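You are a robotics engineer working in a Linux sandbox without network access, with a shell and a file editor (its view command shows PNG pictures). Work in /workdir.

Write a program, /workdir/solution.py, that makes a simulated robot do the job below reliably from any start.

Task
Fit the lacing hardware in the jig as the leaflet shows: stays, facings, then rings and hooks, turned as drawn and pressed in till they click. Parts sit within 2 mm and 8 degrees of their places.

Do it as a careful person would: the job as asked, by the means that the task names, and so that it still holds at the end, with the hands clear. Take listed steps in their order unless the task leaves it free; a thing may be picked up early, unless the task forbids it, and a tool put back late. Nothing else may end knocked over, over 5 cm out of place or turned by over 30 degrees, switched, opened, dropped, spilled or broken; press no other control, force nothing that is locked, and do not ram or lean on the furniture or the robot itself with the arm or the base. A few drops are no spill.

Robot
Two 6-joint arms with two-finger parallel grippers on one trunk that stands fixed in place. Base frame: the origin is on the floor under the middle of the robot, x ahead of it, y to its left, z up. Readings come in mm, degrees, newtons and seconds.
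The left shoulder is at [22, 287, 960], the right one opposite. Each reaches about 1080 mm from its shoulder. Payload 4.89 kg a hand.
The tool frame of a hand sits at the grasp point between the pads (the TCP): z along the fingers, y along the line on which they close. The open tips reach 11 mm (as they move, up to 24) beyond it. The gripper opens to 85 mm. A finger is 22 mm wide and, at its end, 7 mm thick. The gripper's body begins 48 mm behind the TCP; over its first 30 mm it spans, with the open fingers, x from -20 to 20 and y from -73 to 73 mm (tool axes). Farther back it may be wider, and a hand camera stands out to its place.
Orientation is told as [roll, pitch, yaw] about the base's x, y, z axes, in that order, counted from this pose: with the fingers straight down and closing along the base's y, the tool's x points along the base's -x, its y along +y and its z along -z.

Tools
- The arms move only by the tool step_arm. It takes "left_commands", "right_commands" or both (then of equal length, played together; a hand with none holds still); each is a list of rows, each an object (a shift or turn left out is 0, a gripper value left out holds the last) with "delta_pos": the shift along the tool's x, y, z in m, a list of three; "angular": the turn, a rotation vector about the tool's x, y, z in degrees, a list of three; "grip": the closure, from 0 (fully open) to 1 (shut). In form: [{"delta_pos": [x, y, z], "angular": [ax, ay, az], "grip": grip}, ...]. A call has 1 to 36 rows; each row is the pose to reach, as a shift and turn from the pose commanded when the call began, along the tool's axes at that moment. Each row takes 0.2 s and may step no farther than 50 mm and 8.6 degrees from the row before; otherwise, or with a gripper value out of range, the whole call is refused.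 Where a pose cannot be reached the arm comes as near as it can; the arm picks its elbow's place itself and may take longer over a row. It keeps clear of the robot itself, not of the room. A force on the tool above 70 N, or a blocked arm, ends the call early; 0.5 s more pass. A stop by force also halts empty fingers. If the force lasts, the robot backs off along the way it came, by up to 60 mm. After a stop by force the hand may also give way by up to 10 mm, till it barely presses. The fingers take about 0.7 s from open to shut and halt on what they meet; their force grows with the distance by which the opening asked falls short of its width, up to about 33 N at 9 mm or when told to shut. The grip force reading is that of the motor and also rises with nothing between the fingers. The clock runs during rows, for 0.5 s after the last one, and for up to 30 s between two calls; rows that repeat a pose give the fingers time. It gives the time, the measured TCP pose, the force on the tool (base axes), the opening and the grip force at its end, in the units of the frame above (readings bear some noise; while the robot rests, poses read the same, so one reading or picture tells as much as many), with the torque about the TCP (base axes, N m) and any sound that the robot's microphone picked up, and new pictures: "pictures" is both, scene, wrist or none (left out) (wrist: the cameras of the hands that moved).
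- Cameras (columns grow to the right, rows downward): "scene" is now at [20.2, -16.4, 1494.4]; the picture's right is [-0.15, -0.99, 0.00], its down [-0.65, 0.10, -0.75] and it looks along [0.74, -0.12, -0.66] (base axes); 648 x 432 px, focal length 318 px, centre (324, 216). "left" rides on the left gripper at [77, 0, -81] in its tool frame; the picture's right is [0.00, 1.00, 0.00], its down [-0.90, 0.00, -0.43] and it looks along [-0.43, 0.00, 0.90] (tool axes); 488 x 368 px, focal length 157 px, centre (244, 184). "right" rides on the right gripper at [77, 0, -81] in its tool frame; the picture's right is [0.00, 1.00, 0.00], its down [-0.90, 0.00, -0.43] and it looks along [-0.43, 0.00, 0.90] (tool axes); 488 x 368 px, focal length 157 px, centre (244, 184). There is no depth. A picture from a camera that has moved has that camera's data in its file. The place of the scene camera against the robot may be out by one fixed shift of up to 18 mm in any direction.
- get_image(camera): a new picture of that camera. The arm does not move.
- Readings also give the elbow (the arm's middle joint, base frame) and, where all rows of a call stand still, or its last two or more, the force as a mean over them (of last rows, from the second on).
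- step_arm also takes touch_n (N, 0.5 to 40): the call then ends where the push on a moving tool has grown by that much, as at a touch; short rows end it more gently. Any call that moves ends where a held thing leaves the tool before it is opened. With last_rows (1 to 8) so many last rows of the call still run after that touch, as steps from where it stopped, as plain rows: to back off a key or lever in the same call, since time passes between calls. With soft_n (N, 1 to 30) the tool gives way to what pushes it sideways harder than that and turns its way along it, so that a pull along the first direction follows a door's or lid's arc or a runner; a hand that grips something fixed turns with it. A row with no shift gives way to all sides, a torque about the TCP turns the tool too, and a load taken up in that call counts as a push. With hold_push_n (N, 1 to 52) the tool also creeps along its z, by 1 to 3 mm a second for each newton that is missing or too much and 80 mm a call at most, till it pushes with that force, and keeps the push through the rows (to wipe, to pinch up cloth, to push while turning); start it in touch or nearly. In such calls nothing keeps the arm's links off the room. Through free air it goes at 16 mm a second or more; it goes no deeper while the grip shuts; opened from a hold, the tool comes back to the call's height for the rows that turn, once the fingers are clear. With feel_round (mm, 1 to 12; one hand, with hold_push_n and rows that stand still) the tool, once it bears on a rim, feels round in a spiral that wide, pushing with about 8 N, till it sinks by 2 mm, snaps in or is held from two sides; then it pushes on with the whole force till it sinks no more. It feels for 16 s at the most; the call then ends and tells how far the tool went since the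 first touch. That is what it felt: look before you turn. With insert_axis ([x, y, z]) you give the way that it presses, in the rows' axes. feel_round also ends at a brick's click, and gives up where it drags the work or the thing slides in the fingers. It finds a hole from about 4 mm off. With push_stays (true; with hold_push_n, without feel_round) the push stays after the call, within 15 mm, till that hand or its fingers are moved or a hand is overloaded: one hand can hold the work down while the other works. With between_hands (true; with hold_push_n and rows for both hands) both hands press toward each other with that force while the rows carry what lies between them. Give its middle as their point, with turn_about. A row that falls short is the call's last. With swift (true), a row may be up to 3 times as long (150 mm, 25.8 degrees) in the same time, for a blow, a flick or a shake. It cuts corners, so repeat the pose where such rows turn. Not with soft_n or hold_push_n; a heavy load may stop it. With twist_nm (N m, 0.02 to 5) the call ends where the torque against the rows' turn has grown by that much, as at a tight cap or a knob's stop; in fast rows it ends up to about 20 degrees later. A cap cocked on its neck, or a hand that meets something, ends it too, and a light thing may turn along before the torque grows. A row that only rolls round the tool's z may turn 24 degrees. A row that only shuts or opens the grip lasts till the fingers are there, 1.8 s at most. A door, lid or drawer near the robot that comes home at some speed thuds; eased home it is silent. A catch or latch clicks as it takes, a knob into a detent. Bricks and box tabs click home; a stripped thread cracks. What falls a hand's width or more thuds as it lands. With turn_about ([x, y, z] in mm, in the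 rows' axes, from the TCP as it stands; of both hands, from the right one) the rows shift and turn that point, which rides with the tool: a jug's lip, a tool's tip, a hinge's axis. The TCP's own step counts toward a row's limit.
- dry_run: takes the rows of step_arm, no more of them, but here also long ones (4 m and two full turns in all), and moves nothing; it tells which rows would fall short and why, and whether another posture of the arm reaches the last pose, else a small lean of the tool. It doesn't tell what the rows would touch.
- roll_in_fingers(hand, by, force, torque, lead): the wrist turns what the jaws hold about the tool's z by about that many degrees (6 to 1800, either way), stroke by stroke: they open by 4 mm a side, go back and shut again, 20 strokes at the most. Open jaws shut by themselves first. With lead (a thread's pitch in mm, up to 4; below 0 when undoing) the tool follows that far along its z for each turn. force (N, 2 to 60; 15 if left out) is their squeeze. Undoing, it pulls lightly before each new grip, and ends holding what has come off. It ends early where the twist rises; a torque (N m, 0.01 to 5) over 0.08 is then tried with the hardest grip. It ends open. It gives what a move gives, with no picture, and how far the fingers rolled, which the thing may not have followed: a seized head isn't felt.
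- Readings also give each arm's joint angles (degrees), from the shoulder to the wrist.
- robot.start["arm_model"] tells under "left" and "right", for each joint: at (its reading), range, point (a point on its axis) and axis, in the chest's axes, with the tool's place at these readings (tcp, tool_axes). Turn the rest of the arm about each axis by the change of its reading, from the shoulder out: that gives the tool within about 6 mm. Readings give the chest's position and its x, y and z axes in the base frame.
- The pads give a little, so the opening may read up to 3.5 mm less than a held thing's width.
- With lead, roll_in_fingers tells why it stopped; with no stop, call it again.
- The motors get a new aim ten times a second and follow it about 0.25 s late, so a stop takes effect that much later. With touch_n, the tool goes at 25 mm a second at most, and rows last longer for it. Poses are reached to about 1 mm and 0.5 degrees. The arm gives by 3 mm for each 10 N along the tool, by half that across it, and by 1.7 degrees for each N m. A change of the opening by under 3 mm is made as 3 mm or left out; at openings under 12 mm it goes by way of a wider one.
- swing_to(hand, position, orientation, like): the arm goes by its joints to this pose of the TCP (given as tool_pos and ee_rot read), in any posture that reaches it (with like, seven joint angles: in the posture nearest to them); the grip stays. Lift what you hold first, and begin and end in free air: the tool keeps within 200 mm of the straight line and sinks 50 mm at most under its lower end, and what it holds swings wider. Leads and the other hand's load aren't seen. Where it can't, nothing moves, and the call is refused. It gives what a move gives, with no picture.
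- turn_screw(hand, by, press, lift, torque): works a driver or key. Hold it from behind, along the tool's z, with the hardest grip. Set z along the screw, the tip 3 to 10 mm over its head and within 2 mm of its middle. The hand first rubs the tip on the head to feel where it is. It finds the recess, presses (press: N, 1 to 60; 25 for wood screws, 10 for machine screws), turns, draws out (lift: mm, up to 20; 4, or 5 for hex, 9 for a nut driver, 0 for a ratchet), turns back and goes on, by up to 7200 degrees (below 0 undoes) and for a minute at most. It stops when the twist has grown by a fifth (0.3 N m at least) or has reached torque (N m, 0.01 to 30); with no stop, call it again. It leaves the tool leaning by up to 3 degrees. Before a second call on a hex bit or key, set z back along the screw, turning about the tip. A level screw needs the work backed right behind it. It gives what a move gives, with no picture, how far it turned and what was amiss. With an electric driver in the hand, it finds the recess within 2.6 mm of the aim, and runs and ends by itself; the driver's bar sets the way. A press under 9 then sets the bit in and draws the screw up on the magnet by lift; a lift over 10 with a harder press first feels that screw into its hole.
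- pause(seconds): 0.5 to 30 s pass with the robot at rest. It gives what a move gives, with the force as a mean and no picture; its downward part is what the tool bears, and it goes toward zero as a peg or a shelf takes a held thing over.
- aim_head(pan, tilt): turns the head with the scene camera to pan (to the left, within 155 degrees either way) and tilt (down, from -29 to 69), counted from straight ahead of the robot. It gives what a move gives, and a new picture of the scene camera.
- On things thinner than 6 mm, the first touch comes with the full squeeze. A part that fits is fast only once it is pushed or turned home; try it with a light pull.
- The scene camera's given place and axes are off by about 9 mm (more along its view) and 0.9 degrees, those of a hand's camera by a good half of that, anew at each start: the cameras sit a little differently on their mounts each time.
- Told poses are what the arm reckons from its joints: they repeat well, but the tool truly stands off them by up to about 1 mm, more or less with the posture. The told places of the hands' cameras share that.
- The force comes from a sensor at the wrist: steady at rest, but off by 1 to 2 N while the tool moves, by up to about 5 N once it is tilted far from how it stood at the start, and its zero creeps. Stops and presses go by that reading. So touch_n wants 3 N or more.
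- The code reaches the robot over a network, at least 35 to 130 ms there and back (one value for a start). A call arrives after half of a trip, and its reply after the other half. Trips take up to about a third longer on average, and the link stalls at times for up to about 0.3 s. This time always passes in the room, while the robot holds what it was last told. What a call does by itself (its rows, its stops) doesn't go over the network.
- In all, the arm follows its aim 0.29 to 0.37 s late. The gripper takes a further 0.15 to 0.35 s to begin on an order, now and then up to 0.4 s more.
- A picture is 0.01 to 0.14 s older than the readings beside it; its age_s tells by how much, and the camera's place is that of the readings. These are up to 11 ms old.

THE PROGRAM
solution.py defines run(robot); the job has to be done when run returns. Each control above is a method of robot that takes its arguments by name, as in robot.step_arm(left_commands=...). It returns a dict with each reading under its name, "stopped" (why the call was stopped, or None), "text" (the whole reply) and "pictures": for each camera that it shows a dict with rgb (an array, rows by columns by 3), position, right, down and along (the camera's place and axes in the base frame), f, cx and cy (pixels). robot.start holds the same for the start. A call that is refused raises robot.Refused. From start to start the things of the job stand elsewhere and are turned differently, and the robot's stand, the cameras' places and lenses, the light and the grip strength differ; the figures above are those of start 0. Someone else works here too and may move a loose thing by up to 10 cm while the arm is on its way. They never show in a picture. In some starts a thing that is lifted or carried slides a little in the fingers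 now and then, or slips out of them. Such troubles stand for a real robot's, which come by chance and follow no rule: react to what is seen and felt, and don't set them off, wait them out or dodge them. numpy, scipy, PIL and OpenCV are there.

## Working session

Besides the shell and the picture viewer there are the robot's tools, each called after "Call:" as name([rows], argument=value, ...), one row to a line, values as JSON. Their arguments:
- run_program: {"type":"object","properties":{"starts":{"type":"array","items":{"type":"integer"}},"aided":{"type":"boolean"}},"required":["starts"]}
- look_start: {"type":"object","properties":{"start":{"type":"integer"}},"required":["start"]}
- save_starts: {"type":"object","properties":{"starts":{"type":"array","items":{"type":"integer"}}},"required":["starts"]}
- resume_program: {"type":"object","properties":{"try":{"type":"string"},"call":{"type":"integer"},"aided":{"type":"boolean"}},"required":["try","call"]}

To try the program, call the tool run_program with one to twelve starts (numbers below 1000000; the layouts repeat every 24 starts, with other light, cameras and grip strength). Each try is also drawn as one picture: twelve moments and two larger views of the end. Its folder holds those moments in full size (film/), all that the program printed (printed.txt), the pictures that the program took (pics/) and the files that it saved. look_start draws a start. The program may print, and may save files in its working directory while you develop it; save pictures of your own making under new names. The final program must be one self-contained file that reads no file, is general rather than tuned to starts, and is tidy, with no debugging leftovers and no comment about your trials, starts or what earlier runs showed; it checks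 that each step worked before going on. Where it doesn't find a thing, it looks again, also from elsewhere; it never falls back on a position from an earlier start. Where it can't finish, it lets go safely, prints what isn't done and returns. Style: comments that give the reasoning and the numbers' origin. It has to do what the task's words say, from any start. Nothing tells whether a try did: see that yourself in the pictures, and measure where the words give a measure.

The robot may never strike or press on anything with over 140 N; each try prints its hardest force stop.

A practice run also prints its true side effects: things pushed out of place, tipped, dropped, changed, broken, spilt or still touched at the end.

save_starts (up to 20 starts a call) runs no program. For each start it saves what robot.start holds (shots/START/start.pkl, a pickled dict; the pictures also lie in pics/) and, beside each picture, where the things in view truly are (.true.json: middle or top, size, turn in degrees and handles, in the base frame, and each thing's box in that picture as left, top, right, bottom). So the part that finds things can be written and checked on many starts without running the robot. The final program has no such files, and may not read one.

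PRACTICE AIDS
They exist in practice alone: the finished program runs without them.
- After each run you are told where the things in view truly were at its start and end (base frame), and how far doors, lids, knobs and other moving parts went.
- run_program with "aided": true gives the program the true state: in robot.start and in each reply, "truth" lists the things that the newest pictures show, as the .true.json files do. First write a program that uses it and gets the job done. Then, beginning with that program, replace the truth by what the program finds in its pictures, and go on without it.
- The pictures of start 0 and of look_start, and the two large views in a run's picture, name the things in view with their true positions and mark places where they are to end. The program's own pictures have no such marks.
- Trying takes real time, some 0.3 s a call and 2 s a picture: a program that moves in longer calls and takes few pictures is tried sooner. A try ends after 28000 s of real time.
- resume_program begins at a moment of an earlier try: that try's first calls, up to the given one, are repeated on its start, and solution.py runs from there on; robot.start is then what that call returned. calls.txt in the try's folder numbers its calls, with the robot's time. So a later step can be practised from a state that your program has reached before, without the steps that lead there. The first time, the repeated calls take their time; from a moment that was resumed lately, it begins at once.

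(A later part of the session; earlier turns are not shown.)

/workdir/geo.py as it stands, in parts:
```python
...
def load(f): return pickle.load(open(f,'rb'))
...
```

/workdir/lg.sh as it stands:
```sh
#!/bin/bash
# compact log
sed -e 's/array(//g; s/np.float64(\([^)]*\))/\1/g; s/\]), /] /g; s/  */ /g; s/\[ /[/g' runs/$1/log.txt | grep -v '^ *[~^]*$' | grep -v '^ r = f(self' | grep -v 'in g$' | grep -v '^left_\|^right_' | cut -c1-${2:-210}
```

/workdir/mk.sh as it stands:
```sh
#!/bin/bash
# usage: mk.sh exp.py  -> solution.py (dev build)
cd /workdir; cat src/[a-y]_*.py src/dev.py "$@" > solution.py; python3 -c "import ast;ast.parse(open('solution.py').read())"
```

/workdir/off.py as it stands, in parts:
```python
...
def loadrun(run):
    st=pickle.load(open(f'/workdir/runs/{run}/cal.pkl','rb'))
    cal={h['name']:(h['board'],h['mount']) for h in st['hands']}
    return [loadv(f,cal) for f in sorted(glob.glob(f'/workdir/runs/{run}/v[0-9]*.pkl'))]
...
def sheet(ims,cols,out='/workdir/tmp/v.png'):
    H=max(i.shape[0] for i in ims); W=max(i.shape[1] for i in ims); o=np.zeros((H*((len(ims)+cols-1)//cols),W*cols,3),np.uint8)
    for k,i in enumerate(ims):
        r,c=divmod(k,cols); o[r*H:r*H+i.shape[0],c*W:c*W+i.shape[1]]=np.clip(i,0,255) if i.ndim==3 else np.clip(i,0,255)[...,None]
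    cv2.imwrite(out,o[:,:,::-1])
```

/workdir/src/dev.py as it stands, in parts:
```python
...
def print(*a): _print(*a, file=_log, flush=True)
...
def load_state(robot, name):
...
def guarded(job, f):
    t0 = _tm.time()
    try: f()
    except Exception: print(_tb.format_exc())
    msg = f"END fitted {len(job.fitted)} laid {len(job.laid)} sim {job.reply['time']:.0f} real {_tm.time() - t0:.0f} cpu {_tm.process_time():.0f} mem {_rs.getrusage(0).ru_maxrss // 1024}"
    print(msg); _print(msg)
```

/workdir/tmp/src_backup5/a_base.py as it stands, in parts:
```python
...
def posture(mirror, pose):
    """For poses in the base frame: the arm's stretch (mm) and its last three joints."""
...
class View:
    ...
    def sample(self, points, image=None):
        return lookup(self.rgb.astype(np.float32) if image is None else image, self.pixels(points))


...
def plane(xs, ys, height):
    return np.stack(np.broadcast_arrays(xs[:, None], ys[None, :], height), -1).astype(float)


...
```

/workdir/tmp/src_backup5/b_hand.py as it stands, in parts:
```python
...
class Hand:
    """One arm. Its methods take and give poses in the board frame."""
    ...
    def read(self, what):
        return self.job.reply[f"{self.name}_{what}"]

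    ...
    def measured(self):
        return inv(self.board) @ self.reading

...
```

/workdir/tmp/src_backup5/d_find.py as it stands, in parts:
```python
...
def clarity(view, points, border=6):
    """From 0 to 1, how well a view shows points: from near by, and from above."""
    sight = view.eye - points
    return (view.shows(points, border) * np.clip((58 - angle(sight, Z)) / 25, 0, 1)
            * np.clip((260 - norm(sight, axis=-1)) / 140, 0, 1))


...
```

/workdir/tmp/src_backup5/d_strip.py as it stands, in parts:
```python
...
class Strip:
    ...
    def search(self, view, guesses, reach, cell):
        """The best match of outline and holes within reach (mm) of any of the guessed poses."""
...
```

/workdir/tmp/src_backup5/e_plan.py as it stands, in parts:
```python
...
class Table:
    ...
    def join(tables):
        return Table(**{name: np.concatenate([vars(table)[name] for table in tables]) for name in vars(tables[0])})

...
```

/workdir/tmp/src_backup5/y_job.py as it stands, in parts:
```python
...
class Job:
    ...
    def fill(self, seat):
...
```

```bash
cd /workdir && cat > tmp/s2.py <<'E'
import re,glob,numpy as np
rows=[]
for f in sorted(glob.glob('/workdir/runs/0*/log.txt')):
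    if int(f.split('/')[-2][:3])<18: continue
    L=[re.sub(r' +',' ',re.sub(r'array\(|np.float64','',l)).replace('[ ','[').replace(']),',']') for l in open(f)]
    out=[]
    for i,l in enumerate(L):
        if 'hover' in l and 'fit_part' in L[i-2]:
            m=re.search(r'hover (\w+) \[(.*?)\] yaw (\S+) t(\d+) \[(.*)\]',l)
            P=np.array(m[2].split(),float); T=re.findall(r"'(\w+)', \[(.*?)\] (\S+), (\d+)",m[5])
            T=[t for t in T if abs(float(t[1].split(',')[2])-P[2])<7]
            if not T: continue
            n,p,y,t=T[0]; d=np.array(p.split(','),float)-P
            feel='press (26' in L[i+1] or 'press (26' in L[i+2]
            out.append(f"{d[0]:.1f},{d[1]:.1f},y{float(y)-float(m[3]):.0f}t{t}{'*' if feel else ''}")
    print(f.split('/')[-2],' '.join(out))
E
python3 tmp/s2.py
```

```text
018_start0 
018_start1 
018_start3 
018_start9 
019_start0 
019_start1 
019_start2 
019_start3 
019_start4 
019_start6 
019_start8 
019_start9 
020_start3 
021_start3 
022_start2 
023_start2 
024_start2 
025_start8 
026_start25 0.0,-0.2,y1t0 0.3,-0.6,y1t1 0.0,0.4,y0t0 0.0,0.8,y1t0 -0.7,-0.1,y2t0 0.3,0.6,y1t1 -0.2,-0.7,y0t0 -0.3,0.9,y1t0 1.7,0.8,y0t2* 0.0,0.8,y1t0 0.0,1.3,y1t0 -0.3,1.3,y-2t1 -0.6,0.7,y1t0 0.0,0.6,y0t1
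026_start26 -0.1,-0.8,y0t0 1.0,-0.2,y0t0 -0.5,-0.8,y0t0 0.9,-0.3,y1t0 -0.3,-0.3,y-1t0 0.2,-1.0,y0t0 0.3,-0.7,y0t0 0.4,0.3,y0t1 0.4,-1.1,y0t0 -1.0,-0.9,y0t4* 0.0,-0.3,y0t0 0.3,-0.6,y0t1 0.7,-0.5,y0t0
026_start27 
026_start28 0.8,0.3,y-1t0 1.3,0.5,y-2t1 0.4,0.9,y1t0 0.7,1.2,y1t1 -0.1,0.3,y0t0 -1.7,1.1,y1t18* -0.3,0.2,y0t1 5.5,-6.6,y0t90* 1.4,-0.6,y1t0* 0.3,1.0,y-1t0 0.9,-0.6,y-1t1 0.9,0.4,y1t0 0.7,-0.4,y1t1 0.5,0.8,y0t1 0.9,0.6,y0t0
026_start29 -0.2,0.0,y0t1 0.9,-0.3,y0t1 -0.5,0.3,y-1t0 0.5,0.1,y-1t1 -0.1,-0.3,y0t1 0.4,0.0,y2t0 0.0,0.0,y-2t0
026_start31 -5.7,0.4,y0t95* -0.4,1.5,y0t1 -0.4,0.2,y0t2 -0.9,0.4,y0t0 0.2,0.4,y0t2 -1.4,-0.1,y0t1 -0.2,1.1,y0t0 -1.2,0.7,y1t1 0.1,1.2,y0t1 -0.5,0.5,y0t2
026_start32 -0.4,1.4,y1t1 0.2,1.0,y0t0 -0.1,-0.2,y0t0 1.2,0.7,y0t0 -0.5,2.0,y2t3* 0.6,2.0,y-1t1 -0.7,2.1,y0t1* 0.5,0.0,y0t1 0.5,0.2,y0t0 0.4,0.5,y1t1 0.2,0.4,y-1t1 0.8,0.9,y0t0 0.1,1.6,y0t1
026_start34 -0.8,-0.5,y1t1 0.8,0.7,y-1t1 -0.9,-0.9,y0t0 0.6,0.1,y0t1 -0.5,1.4,y-4t0 4.7,4.7,y0t90* 0.3,0.2,y0t0* -0.6,0.2,y0t0 0.7,1.4,y1t0 -0.2,0.1,y-1t0 0.2,-0.6,y0t0 -0.1,0.2,y0t0 -0.5,0.0,y0t1 0.1,0.3,y0t3 -0.1,-0.4,y1t1 -0.7,0.1,y0t1
026_start35 -0.5,-0.3,y-1t1 0.0,0.5,y1t1 -0.1,0.5,y-2t1 -0.1,0.3,y-2t1 -0.4,0.4,y0t0 0.8,0.1,y-1t0 -0.8,-0.3,y2t0 1.0,-0.6,y0t0 0.2,-0.5,y-1t0 -0.2,0.4,y0t1 0.3,-0.2,y-1t0 -0.4,-0.5,y1t0 0.2,0.2,y0t0 0.1,0.1,y-1t1 0.0,-0.6,y0t2 -0.3,-0.6,y1t1*
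```

```bash
cd /workdir && grep -l "pop" runs/*/log.txt; cat > tmp/q.py <<'E'
from off import *
V={v.n:v for v in loadrun('026_start34')}
ims=[]
at=np.array([-27,60,31.])
vs=[v for v in V.values() if v.n>70 and clarity(v,at)>.25]
print([v.n for v in vs])
for v in vs[:15]:
    im=v.sample(plane(np.arange(110,10,-.4),np.arange(0,100,.4),0)[...,[1,0,2]]*(1,1,0)+(-70,0,31)).astype(np.uint8).copy(); cv2.putText(im,str(v.n),(5,20),0,.6,(255,0,0),2); ims.append(im)
sheet(ims,5)
E
PYTHONPATH=$PYTHONPATH:. python3 tmp/q.py; ./lg.sh 026_start34 200 | sed -n '/^\[811 /,/^\[984 /p' | cut -c1-170
```

```text
runs/019_start0/log.txt
runs/026_start34/log.txt
[71, 89, 127, 171, 172, 173, 174]
[811 v87 c262] inspect [-68.6 -195.2 22. ] -> rin [-68. -195.5 18.2] yaw -32 t0 HOLE (2, 1.36) [('bra', [-68. , -195. , 18.1] -31.0, 0)]
[811 v87 c262] DO fit_part right pick 0 width 28.7 kind 0 cost 28.1 opening 36.7 lean 0
[827 v87 c267] took 28.7 at [-0.1 -0.2 -0.1]
[832 v87 c268] hover rin [-24. 35.4 43.7] yaw -90 t0 [('bra', [-19.3, 40.1, 46. ] -90.0, 90)]
[844 v87 c270] press (26,) 4 [-19.6 32.7 61.1] F [-0.9, 0.5, 1.0] w 7.9 it sank and bears again, {'first touch': [4.3, -2.9, -5.5]}
trying again: the pin did not find its hole
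[850 v87 c272] let go [-66.6 -195.2 53.8] F [0.2, 1.4, 0.6] w 7.9 the force on the tool ch 
[869 v93 c280] ROUND [0. 0. 0. 0. 0. 0.] 16 rin [-82. -210.5 27.5] yaw -31 t178
[875 v95 c282] inspect [-82. -210.5 27.5] -> rin [-82.1 -210.3 27.4] yaw -31 t180 (2, 1.91) [('bra', [-82. , -211. , 27.1] -32.0, 180)]
[875 v95 c282] DO shift_part right pick 53 width 17.4 kind 1 cost 107.8 opening 25.4 pitch 60 lean 67.5 sink -2.5 aimed 0 hole 6
[890 v95 c287] took 17.5 at [0.2 -0.1 0. ]
[896 v95 c288] hover rin [-27.2 -236.6 40.9] yaw -90 t68 [('bra', [-26.9, -236.9, 40.2] -89.0, 67)]
[899 v95 c289] let go [-6.2 -236.5 42.6] F [0.2, -0.8, 0.9] w 17.5 the force on the tool ch 
[913 v97 c293] inspect [-27. -237. 31.6] -> rin [-23.3 -237.3 30. ] yaw -88 t51 (2, 2.15) [('bra', [-22.9, -236.9, 30.2] -89.0, 52)]
[913 v97 c293] DO shift_part right pick 1 width 17.4 kind 1 cost 29.4 opening 25.4 pitch 50 lean 0.9 sink 6.4 aimed 1 hole 6
[925 v97 c298] took 17.5 at [-0. -0.2 -0.2]
[928 v97 c299] hover rin [-20.8 -236.9 36.4] yaw -90 t1 [('bra', [-20.9, -236.9, 36.2] -91.0, 1)]
[932 v97 c300] let go [-5. -236.6 43.3] F [1.1, 0.1, 1.8] w 17.5 
[942 v99 c304] inspect [-20.3 -237. 20.9] -> rin [-20.4 -236.6 18.2] yaw -90 t0 HOLE (2, 1.27) [('bra', [-19.9, -236.9, 18.2] -90.0, 0)]
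[942 v99 c304] DO fit_part right pick 0 width 28.7 kind 0 cost 28.1 opening 36.7 lean 0
[957 v99 c309] took 28.7 at [-0.1 -0.2 -0.2]
[963 v99 c310] hover rin [-23.6 35.9 44. ] yaw -90 t0 [('bra', [-23.3, 36.1, 44. ] -90.0, 0)]
[968 v99 c312] press (22,) [-23.4 36.1 54.7] F [-3.1, -1.7, 25.1] w 28.4 {'heard': 'pop, pop'}
[970 v99 c313] press (26,) 4 [-25.7 36. 55.2] F [-3.2, 1.1, 2.6] w 28.4 it sank and bears again, {'first touch': [-2.0, 0.0, 0.6], 'heard': 'snap, snap, snap'}
[970 v99 c313] let go [-25.7 36. 55.2] F [-3.2, 1.1, 2.6] w 28.4 it sank and bears again, {'first touch': [-2.0, 0.0, 0.6], 'heard': 'snap, snap, snap'}
[974 v99 c316] SEAT 6 ring
[984 v101 c318] inspect [-119.7 -212.3 4.8] -> rin [-119.5 -212.2 5.5] yaw 99 t60 (2, 1.63) [('bra', [-120. , -212.1, 5.2] 98.0, 60)]
```

View /workdir/tmp/v.png

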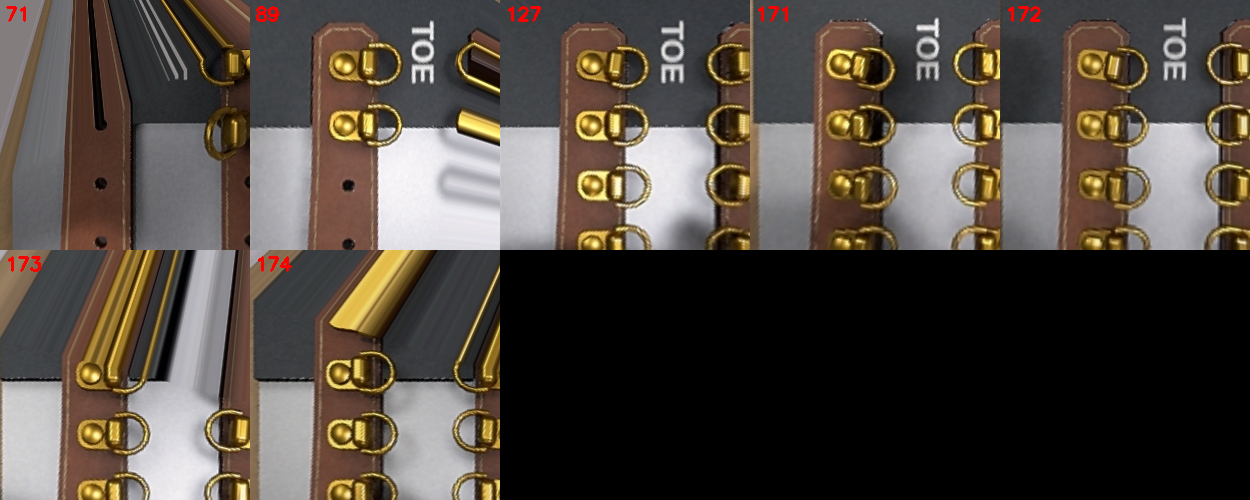

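```bash
cd /workdir && cat > tmp/s3.py <<'E'
import re,glob,collections,numpy as np,sys
tot=collections.defaultdict(collections.Counter); per=collections.defaultdict(collections.Counter)
for f in sorted(glob.glob('/workdir/runs/0*/log.txt')):
    if int(f.split('/')[-2][:3])<int(sys.argv[1]): continue
    L=[re.sub(r' +',' ',re.sub(r'array\(|np.float64','',l)).replace('[ ','[') for l in open(f)]
    last=None
    for i,l in enumerate(L):
        if ' inspect ' in l and '-> None' not in l: last=l.split('-> ')[1][:48]
        if ' DO ' in l and ('shift_part' in l or 'fit_part' in l) and last:
            w=l.split(' DO ')[1].split(); d=dict(zip(w[2::2],w[3::2]))
            j=i+1
            while j<len(L) and ' DO ' not in L[j] and ' inspect ' not in L[j]: j+=1
            blk=L[i:j]; key=(last[:3] if last[:3]=='rin' else 'hook',d.get('kind'),w[0][:3])
            took=[float(b.split('took ')[1].split()[0]) for b in blk if 'took' in b]; lg=[float(b.split(' w ')[1].split()[0]) for b in blk if 'let go' in b]
            if not took: r='nograsp'
            elif any('slipped' in b for b in blk): r='slip'
            elif lg and abs(lg[0]-took[0])>1.5: r='flip'
            elif abs(took[0]-float(d['width']))>1.5: r='early'
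            else: r='ok'
            tot[key][r]+=1; per[f.split('/')[-2]][r]+=1
for k in sorted(tot,key=str): print(k,dict(tot[k]))
for k in per: print(k,dict(per[k]))
E
python3 tmp/s3.py 17
```

```text
('hook', '0', 'fit') {'ok': 44, 'early': 2, 'slip': 1, 'flip': 1}
('hook', '0', 'shi') {'ok': 146, 'nograsp': 5, 'slip': 1, 'early': 1}
('hook', '1', 'shi') {'ok': 49, 'flip': 1, 'early': 2}
('hook', '2', 'shi') {'ok': 57, 'early': 5, 'nograsp': 2}
('rin', '0', 'fit') {'ok': 62, 'nograsp': 1, 'early': 1, 'slip': 3, 'flip': 4}
('rin', '0', 'shi') {'flip': 3, 'ok': 83, 'slip': 3, 'early': 3, 'nograsp': 3}
('rin', '1', 'shi') {'ok': 57, 'early': 11, 'nograsp': 4, 'slip': 3, 'flip': 2}
('rin', '2', 'shi') {'ok': 36, 'early': 21, 'flip': 3, 'nograsp': 2, 'slip': 1}
018_start0 {'ok': 9, 'early': 3, 'flip': 2}
018_start1 {'ok': 9, 'nograsp': 2, 'slip': 2, 'early': 1}
018_start3 {'ok': 7, 'slip': 1}
019_start0 {'early': 4, 'flip': 1, 'nograsp': 1, 'ok': 18}
019_start1 {'ok': 23, 'early': 4, 'nograsp': 1, 'flip': 1}
019_start2 {'ok': 16, 'early': 2, 'nograsp': 1}
019_start3 {'ok': 30, 'flip': 3, 'early': 2, 'slip': 2}
019_start4 {'ok': 23, 'early': 4, 'nograsp': 3}
019_start6 {'ok': 24, 'nograsp': 4}
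019_start9 {'ok': 19, 'early': 2}
025_start8 {'ok': 1}
026_start25 {'ok': 37, 'slip': 1, 'nograsp': 1, 'early': 3}
026_start26 {'ok': 35, 'early': 1, 'nograsp': 1}
026_start27 {'ok': 2, 'early': 1}
026_start28 {'ok': 74, 'flip': 1, 'early': 5, 'slip': 3, 'nograsp': 2}
026_start29 {'ok': 18, 'early': 2, 'slip': 1}
026_start31 {'flip': 3, 'ok': 24, 'slip': 2, 'nograsp': 1}
026_start32 {'ok': 85, 'early': 8, 'flip': 1}
026_start34 {'ok': 41, 'early': 1, 'flip': 2}
026_start35 {'ok': 39, 'early': 3}
```

```bash
cd /workdir && cat > exp2.py <<'E'
def run(robot):
    job = load_state(robot, '/workdir/runs/026_start34/seat15.pkl')
    f = Hand.play
    def play(h, poses, again=True, **k):
        P = h.board @ np.array(poses)
        print('PLAY', h.name, len(poses), k)
        if job.robot.calls >= 8:
            for p, q in zip(poses, np.array(posture(h.mirror, P)).T): print('   ', p[:3, 3], p[:3, 2].round(2), q)
        try: return f(h, poses, again, **k)
        finally: print('  ->', job.robot.calls, h.measured[:3, 3], h.measured[:3, 2].round(2), h.read('joint angles'), h.read('elbow'), job.reply['stopped'], job.reply['text'][:300] if job.robot.calls >= 8 else '')
    Hand.play = play
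    LIMIT[0] = 2046
    guarded(job, lambda: job.fill(job.seats[15]))
E
./mk.sh exp2.py; python3 -c "
import pickle; print(pickle.load(open('runs/026_start34/seat15.pkl','rb'))['calls'])"
```

```text
639
```

Call:
resume_program(try="026_start34", call=639, aided=true)

```text
start 34: the program ran to its end; ended at 2047 s after 19 calls; force stops 1, the hardest at 102 N; side effects: none; picture: runs/027_start34/film.png
truly, at the start (base frame, mm): white backing stay middle [648.0, 171.0, 777.0], turned -90.0 degrees; leather facing middle [599.0, 171.0, 777.0], turned -90.0 degrees; white backing stay middle [716.0, 171.0, 777.0], turned 90.0 degrees; leather facing middle [765.0, 171.0, 777.0], turned 90.0 degrees; brass lace ring middle [582.0, -34.0, 768.0], turned -64.0 degrees; brass lace ring middle [562.0, -282.0, 765.0], turned 98.0 degrees; brass lace ring middle [579.0, -396.0, 765.0], turned -170.0 degrees; brass lace ring middle [615.0, -347.0, 778.0], turned -122.0 degrees; brass lace ring middle [662.0, -307.0, 778.0], turned -90.0 degrees; silver speed hook middle [572.0, -318.0, 769.0], turned 63.0 degrees; silver speed hook middle [636.0, -388.0, 766.0], turned 110.0 degrees; silver speed hook middle [665.0, -385.0, 769.0], turned 176.0 degrees; silver speed hook middle [582.0, -133.0, 774.0], turned 104.0 degrees; silver speed hook middle [738.0, -393.0, 766.0], turned -175.0 degrees; silver speed hook middle [573.0, -222.0, 770.0], turned 137.0 degrees; black locking hook middle [700.0, -270.0, 780.0], turned -27.0 degrees
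truly, at the end (base frame, mm): leather facing middle [640.0, -71.0, 788.0], turned -90.0 degrees; leather facing middle [725.0, -71.0, 788.0], turned 90.0 degrees; silver speed hook middle [701.0, -308.0, 787.0], turned 62.0 degrees; zero key middle [910.0, -317.0, 816.0], slid to -0.0 (shut 0.0, open 6.0); count key middle [910.0, -285.0, 816.0], slid to -0.0 (shut 0.0, open 6.0); boot upper middle [821.0, -654.0, 827.0], turned -2.0 degrees; boot tongue middle [823.0, -655.0, 869.0], turned to -0.0 degrees (shut 0.0, open 75.0); hardware kit board middle [682.0, -45.0, 769.0], turned -90.0 degrees; setting jig middle [683.0, -70.0, 778.0], turned -90.0 degrees; boot tongue middle [914.0, -83.0, 868.0], turned to -0.0 degrees (shut 0.0, open 75.0); boot upper middle [919.0, -81.0, 827.0], turned -86.0 degrees; ink pad middle [1110.0, -320.0, 768.0], turned -90.0 degrees; boot upper middle [791.0, -793.0, 822.0], turned -7.0 degrees; boot tongue middle [786.0, -796.0, 860.0], turned to -0.0 degrees (shut 0.0, open 73.0)
truly, parts that move: zero key slides from 0 (shut) to 6 (open) mm: -0 at the start, -0 to -0 on the way, -0 at the end; count key slides from 0 (shut) to 6 (open) mm: -0 at the start, -0 to -0 on the way, -0 at the end; boot tongue turns from 0 (shut) to 75 (open) degrees: -0 at the start, -0 to -0 on the way, -0 at the end; boot tongue turns from 0 (shut) to 75 (open) degrees: -0 at the start, -0 to -0 on the way, -0 at the end; boot tongue turns from 0 (shut) to 73 (open) degrees: -0 at the start, -0 to -0 on the way, -0 at the end
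END fitted 15 laid 4 sim 2039 real 46 cpu 7 mem 217
```

```bash
cd /workdir && sed 's/  */ /g' runs/027_start34/log.txt | sed -n '/let go/,$p' | cut -c1-330 | head -70
```

```text
[2011 v2 c9] let go [ 32.6 -245.8 40.9] F [3.4, 0.3, 1.7] w 11.9 
PLAY right 1 {}
 [ 32.9 -245.7 40.5] [-0.8 0.5 -0.4] [789.9 39.5 71.4 8.9]
 -> 10 [ 32.6 -245.9 40. ] [-0.8 0.5 -0.4] [-9.5, 73.4, 0.0, 29.8, 39.7, 71.4, 8.8] [462.9, -481.0, 1080.9] None time: 2012.6
left_tool_pos: [430.2, 479.0, 1121.0]
left_ee_rot: [-0.1, -0.1, 0.0]
left_force: [0.1, 0.3, -1.0]
left_mean force: [-0.07, 0.12, -0.8]
left_torque: [-0.06, 0.01, -0.01]
left_width: 50.5
left_grasp_force: 0.1
left_joint angles: [-30.1, -19.5, 0.0, 109.2, 89.7, 89.9, -30.1]
left_elbow: [-
PLAY right 4 {}
 [ 37.1 -248.2 42.7] [-0.8 0.5 -0.4] [794.3 38.1 71.5 8.8]
 [ 41.4 -250.7 45. ] [-0.8 0.5 -0.4] [798.8 36.4 71.6 8.8]
 [ 45.7 -253.2 47.3] [-0.8 0.5 -0.4] [803.4 34.6 71.7 8.7]
 [ 50. -255.7 49.6] [-0.8 0.5 -0.4] [807.9 32.4 71.8 8.7]
 -> 11 [ 49.7 -255.6 49.7] [-0.8 0.5 -0.4] [-10.0, 78.6, 0.0, 17.6, 32.7, 71.8, 8.6] [471.1, -486.0, 1044.1] None time: 2014.1
left_tool_pos: [430.3, 479.0, 1121.0]
left_ee_rot: [-0.1, -0.1, 0.0]
left_force: [-0.1, 0.1, -0.8]
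left_torque: [-0.03, -0.03, -0.02]
left_width: 50.5
left_grasp_force: 0.0
left_joint angles: [-30.1, -19.5, 0.0, 109.2, 89.7, 89.9, -30.1]
left_elbow: [-60.1, 343.0, 1361.0]
right_tool_pos
PLAY right 32 {'pictures': 'wrist'}
 [ 50. -255.7 92.3] [-0.8 0.5 -0.4] [811.2 27.6 71.8 8.7]
 [ 50. -255.7 135. ] [-0.8 0.5 -0.4] [816.7 19. 71.8 8.7]
 [ 50. -255.7 177.7] [-0.8 0.5 -0.4] [824.4 14.5 71.8 8.7]
 [ 50. -255.7 220.3] [-0.8 0.5 -0.4] [834.2 11.7 71.8 8.7]
 [ 50. -255.7 263. ] [-0.8 0.5 -0.4] [846.1 8.9 71.8 8.7]
 [ 50. -255.7 305.7] [-0.8 0.5 -0.4] [859.9 6.2 71.8 8.7]
 [ 50. -255.7 305.7] [-0.8 0.5 -0.4] [859.9 6.2 71.8 8.7]
 [ 50.2 -258.8 307.6] [-0.8 0.4 -0.5] [854.8 8.7 72.9 12.5]
 [ 50.4 -262. 281.4] [-0.7 0.4 -0.5] [837.9 13.5 74.1 16.4]
 [ 50.5 -263.5 258.5] [-0.7 0.4 -0.6] [825.2 16.7 74.7 18.4]
 [ 50.6 -265.1 235.6] [-0.7 0.4 -0.6] [812.5 26.3 75.5 20.3]
 [ 50.8 -268.2 199.5] [-0.7 0.3 -0.7] [788. 42.4 77.2 24.2]
 [ 50.9 -271.3 169. ] [-0.6 0.3 -0.8] [762.3 55.2 79.3 28.1]
 [ 51.1 -274.4 145.9] [-0.5 0.2 -0.8] [735.3 67. 81.7 32. ]
 [ 51.3 -277.6 125.4] [-0.4 0.1 -0.9] [705.7 79. 84.6 35.9]
 [ 51.4 -279.1 117.5] [-0.4 0.1 -0.9] [690.3 84.9 86.1 37.9]
 [ 51.5 -280.7 109.7] [-0.3 0.1 -0.9] [674.8 90.7 87.8 39.8]
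 [ 51.6 -282.2 101.9] [-0.3 0. -1. ] [658.7 96.7 89.5 41.8]
 [ 51.7 -283.8 94.1] [-0.2 -0. -1. ] [642.7 102.6 91.3 43.7]
 [ 51.8 -285.4 89.7] [-0.2 -0. -1. ] [627.5 108.2 93.1 45.7]
 [ 51.9 -286.9 85.2] [-0.1 -0.1 -1. ] [612.5 113.7 94.9 47.6]
 [ 51.9 -288.5 80.4] [-0.1 -0.1 -1. ] [598. 119.1 96.7 49.6]
 [ 52. -290. 75.6] [-0. -0.1 -1. ] [584. 124.5 98.6 51.5]
 [ 52.2 -293.2 70.5] [ 0.1 -0.2 -1. ] [559.4 134.3 102. 55.4]
 [ 52.4 -296.3 69.4] [ 0.2 -0.3 -0.9] [539. 142.9 105.1 59.3]
 [ 52.6 -299.4 67.7] [ 0.2 -0.3 -0.9] [521.9 150.9 107.9 63.2]
 [ 52.8 -302.5 65.6] [ 0.3 -0.3 -0.9] [508. 158.2 110.3 67.1]
 [ 53. -305.7 64.1] [ 0.4 -0.4 -0.8] [497.1 164.8 112.4 70.9]
 [ 53.1 -308.8 64.5] [ 0.4 -0.4 -0.8] [488.6 170.4 114.1 74.8]
 [ 53.1 -308.8 64.5] [ 0.4 -0.4 -0.8] [488.6 170.4 114.1 74.8]
 [ 53.1 -308.8 64.5] [ 0.4 -0.4 -0.8] [488.6 170.4 114.1 74.8]
 [ 53.1 -308.8 64.5] [ 0.4 -0.4 -0.8] [488.6 170.4 114.1 74.8]
 -> 12 [ 48.2 -255.5 157. ] [-0.8 0.5 -0.4] [-10.0, 78.5, 0.0, 1.9, 17.4, 71.8, 8.7] [471.0, -485.9, 1044.9] None time: 2015.5
left_tool_pos: [430.0, 479.1, 1121.0]
left_ee_rot: [-0.1, -0.1, 0.0]
left_force: [-0.6, -0.1, -0.8]
left_torque: [0.01, -0.09, 0.0]
left_width: 50.5
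left_grasp_force: 0.0
left_joint angles: [-30.1, -19.5, 0.0, 109.2, 89.7, 89.9, -30.1]
left_elbow: [-60.1, 343.0, 1361.0]
```

```bash
cd /workdir && sed 's/  */ /g' runs/027_start34/log.txt | sed -n '/-> 12 /,$p' | grep -v '^left_\|^right_' | cut -c1-230 | awk '/PLAY/{n=0} {n++; if (n<12 || /->/ || /^no/ || /^\[/) print}' | head -64
```

```text
 -> 12 [ 48.2 -255.5 157. ] [-0.8 0.5 -0.4] [-10.0, 78.5, 0.0, 1.9, 17.4, 71.8, 8.7] [471.0, -485.9, 1044.9] None time: 2015.5
no close picture: the right arm fell short of a pose
PLAY right 18 {}
 [ 48.2 -255.5 193.5] [-0.8 0.5 -0.4] [824.2 13.9 71.8 8.7]
 [ 48.2 -255.5 229.9] [-0.8 0.5 -0.4] [833.2 11.5 71.8 8.7]
 [ 48.2 -255.5 266.4] [-0.8 0.5 -0.4] [843.7 9.1 71.8 8.7]
 [ 48.2 -255.5 302.9] [-0.8 0.5 -0.4] [855.7 6.8 71.8 8.7]
 [ 48.2 -255.5 302.9] [-0.8 0.5 -0.4] [855.7 6.8 71.8 8.7]
 [ 23.2 -268.3 319.8] [-0.8 0.4 -0.5] [829.8 8.4 73.4 5.5]
 [ -1.8 -281.2 289.9] [-0.7 0.4 -0.6] [784.5 30.1 75.1 2.2]
 [ -26.8 -294.1 275.2] [-0.7 0.4 -0.7] [743. 42.9 77. -1. ]
 [ -51.8 -307. 268.2] [-0.6 0.3 -0.7] [702.8 53. 78.9 -4.2]
 [ -76.8 -319.9 268.3] [-0.5 0.3 -0.8] [664.3 61.4 80.8 -7.5]
 -> 13 [ 46.2 -255.2 168. ] [-0.8 0.5 -0.4] [-10.1, 77.9, 0.0, 1.4, 16.3, 71.7, 8.7] [470.0, -485.9, 1049.0] None time: 2016.4
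PLAY left 33 {'pictures': 'wrist'}
 [-252.6 549.4 360. ] [ 0. -0. -1.] [473.5 89.8 89.9 -30.2]
 [-252.6 549.4 360. ] [ 0. -0. -1.] [473.5 89.8 89.9 -30.2]
 [-242. 518.3 349.7] [ 0. -0. -1.] [465.7 92. 88.4 -30.8]
 [-231.4 487.1 339.4] [ 0. -0. -1.] [458.6 94.7 86.9 -31.5]
 [-220.8 456. 329.1] [ 0.1 -0.1 -1. ] [452.3 97.8 85.5 -32.2]
 [-210.2 424.8 318.8] [ 0.1 -0.1 -1. ] [447. 101.3 84.2 -32.9]
 [-199.6 393.6 308.5] [ 0.1 -0.1 -1. ] [442.7 105.1 82.9 -33.6]
 [-188.9 362.5 298.2] [ 0.1 -0.1 -1. ] [439.6 109.2 81.8 -34.2]
 [-178.3 331.3 287.9] [ 0.1 -0.1 -1. ] [437.9 113.6 80.8 -34.9]
 [-167.7 300.2 277.6] [ 0.2 -0.2 -1. ] [437.7 118.2 80. -35.6]
 -> 14 [ 44.8 -324.3 72.2] [ 0.5 -0.6 -0.6] [42.2, 80.3, 0.0, 28.0, 158.5, 84.9, -49.0] [365.9, 133.1, 1032.3] None time: 2024.6
PLAY left 31 {}
 [ 44.6 -323. 71.4] [ 0.5 -0.6 -0.6] [792.3 158.1 85.1 -49.2]
 [ 44.6 -323. 71.4] [ 0.5 -0.6 -0.6] [792.3 158.1 85.1 -49.2]
 [ 33.9 -291.8 81.7] [ 0.5 -0.6 -0.7] [762.5 162.5 84.4 -48.5]
 [ 23.3 -260.6 92. ] [ 0.5 -0.6 -0.7] [733.4 164.9 83.7 -47.8]
 [ 12.7 -229.5 102.3] [ 0.5 -0.5 -0.7] [705.1 166.2 83. -47.1]
 [ 2.1 -198.3 112.6] [ 0.5 -0.5 -0.7] [677.7 166.7 82.4 -46.5]
 [ -8.5 -167.1 122.9] [ 0.4 -0.5 -0.8] [651.3 166.6 81.7 -45.8]
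 [ -19.1 -136. 133.2] [ 0.4 -0.5 -0.8] [625.9 165.9 81.1 -45.1]
 [ -29.8 -104.8 143.5] [ 0.4 -0.5 -0.8] [601.8 164.8 80.5 -44.4]
 [-40.4 -73.6 153.8] [ 0.4 -0.4 -0.8] [578.9 163.2 80. -43.7]
 -> 15 [-252.9 548.1 360.6] [ 0. 0. -1.] [-30.0, -19.7, 0.0, 109.3, 89.8, 90.0, -29.8] [-60.1, 343.0, 1360.0] None time: 2031.7
PLAY right 19 {'pictures': 'wrist'}
 [-251.7 -410. 360.3] [-0. -0. -1.] [473.4 89.8 90. -30.2]
 [-251.7 -410. 360.3] [-0. -0. -1.] [473.4 89.8 90. -30.2]
 [-227.7 -398. 340.5] [ 0.1 0. -1. ] [458.2 96.5 88. -28.8]
 [-203.8 -385.9 320.7] [ 0.1 0. -1. ] [443. 103.7 86.1 -27.4]
 [-179.9 -373.9 300.8] [ 0.2 0. -1. ] [428.1 111.4 84.4 -26. ]
 [-155.9 -361.9 281. ] [ 0.2 0. -1. ] [413.8 119.7 82.8 -24.6]
 [-132. -349.8 261.2] [ 0.3 0.1 -0.9] [400.9 128.4 81.3 -23.2]
 [-108. -337.8 241.4] [ 0.4 0.1 -0.9] [389.9 137.6 80. -21.8]
 [ -84.1 -325.7 221.6] [ 0.4 0.1 -0.9] [381.7 147.2 78.9 -20.4]
 [ -60.1 -313.7 201.8] [ 0.5 0.1 -0.9] [377. 156.8 78.1 -19. ]
 -> 16 [ 46. -191.2 41.9] [-0.6 0.4 -0.7] [-4.9, 60.5, 0.0, 49.5, 66.1, 70.5, 16.5] [429.0, -443.8, 1169.0] stopped in row 9 (right hand): the force on the tool passed its limit at 102 N (the readings are from after the stop); the
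no close picture: the right arm was stopped: stopped in row 9 (right hand): the force on the tool passed its limit at 102 N (the readings are from after the stop); the commanded pose is now the measured one
PLAY right 17 {}
 [ 46. -191.2 67. ] [-0.6 0.4 -0.7] [744.9 63.7 70.5 16.5]
 [ 46. -191.2 67. ] [-0.6 0.4 -0.7] [744.9 63.7 70.5 16.5]
 [ 24.7 -206.9 89.8] [-0.6 0.4 -0.7] [716.3 68.6 72.2 13.2]
 [ 3.5 -222.5 104.5] [-0.6 0.3 -0.8] [687. 73.6 73.9 9.9]
 [ -17.8 -238.1 119.2] [-0.5 0.3 -0.8] [657.9 78.2 75.6 6.5]
 [ -39.1 -253.8 134. ] [-0.5 0.3 -0.8] [629.4 82.2 77.4 3.2]
 [ -60.3 -269.4 155.6] [-0.4 0.3 -0.9] [603.8 85.1 79.2 -0.1]
 [ -81.6 -285. 178.4] [-0.4 0.2 -0.9] [580.2 87.3 80.9 -3.5]
 [-102.8 -300.6 201.1] [-0.3 0.2 -0.9] [558.3 89.1 82.6 -6.8]
 [-124.1 -316.3 223.9] [-0.3 0.2 -0.9] [538.5 90.5 84.2 -10.1]
PLAY right 1 {}
 [-251.7 -410. 360.3] [-0. -0. -1.] [473.4 89.8 90. -30.2]
```

```bash
cd /workdir && ./lg.sh 019_start0 200 | grep -B9 -A6 "pop" | cut -c1-190; cat tmp/ed.py; cp -r src tmp/src_backup6
```

```text
[976 v108 c308] inspect [-24.2 36. 28.2] -> rin [-23.6 35.9 40. ] yaw -91 t53 (3, 1.7) [('bra', [-23.5, 35.4, 40.9] -92.0, 53)]
[976 v108 c308] DO shift_part right pick 8 width 17.4 kind 1 cost 30.1 opening 25.4 pitch 45 lean 0 sink 6.3 aimed 1 hole 9
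[988 v108 c313] took 17.5 at [-0.1 -0. -0. ]
[994 v108 c314] hover rin [23.2 -204.3 35.8] yaw -120 t0 [('bra', [23.6, -204.5, 36.3] -121.0, 1)]
[997 v108 c315] let go [35.5 -211.4 44.1] F [0.6, -0.8, -0.5] w 17.5 
[1006 v110 c319] inspect [23.9 -204.4 20.9] -> rin [23.5 -204.1 18.2] yaw -121 t0 HOLE (2, 1.34) [('bra', [23.6, -205.6, 18.3] -121.0, 0)]
[1006 v110 c319] DO fit right pick 0 width 28.7 kind 0 cost 28.1 opening 36.7 lean 0
[1020 v110 c324] took 28.7 at [-0.2 -0.2 -0.1]
[1025 v110 c325] hover rin [-24.4 35.5 43.8] yaw -90 t0 [('bra', [-23.5, 34.5, 43.9] -90.0, 0)]
[1030 v110 c327] press (22,) [-24.4 36.3 52.9] F [-4.7, -2.0, 21.7] w 28.7 {'heard': 'pop, snap'}
[1030 v110 c327] let go [-24.4 36.3 52.9] F [-4.7, -2.0, 21.7] w 28.7 {'heard': 'pop, snap'}
[1034 v110 c330] FIT True [-24.2 36. 28.2] [('bra', [-23.5, 35.4, 28.9] -90.0, 0)]
[1034 v110 c330] SEAT 6 ring
[1042 v112 c332] inspect [37.6 -305. 7.9] -> rin [41.8 -304.9 8.1] yaw -25 t7 (2, 1.43) [('bra', [41.6, -304.6, 8.5] -24.0, 7)]
[1047 v114 c334] inspect [69.8 -300.7 15.6] -> bla [70.5 -299.9 14.7] yaw -166 t103 (2, 24.25) [('bla', [69.6, -300.6, 15.5] 178.0, 102)]
[1047 v114 c334] DO shift_part right pick 45 width 20.7 kind 2 cost 130.6 opening 28.7 pitch -20 lean 92.4 sink -8 aimed 0 hole 9
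[1063 v114 c339] took 12.2 at [-0.1 0.1 -0.1]
def sub(p,a,b):
    p='/workdir/src/'+p; s=open(p).read(); assert s.count(a)==1,(p,s.count(a),a); open(p,'w').write(s.replace(a,b))
def between(p,a,z,b):
    p='/workdir/src/'+p; s=open(p).read(); assert s.count(a)==1,(p,s.count(a),a); i=s.index(a); j=s.index(z,i+1) if z else len(s); open(p,'w').write(s[:i]+b+s[j:])
```

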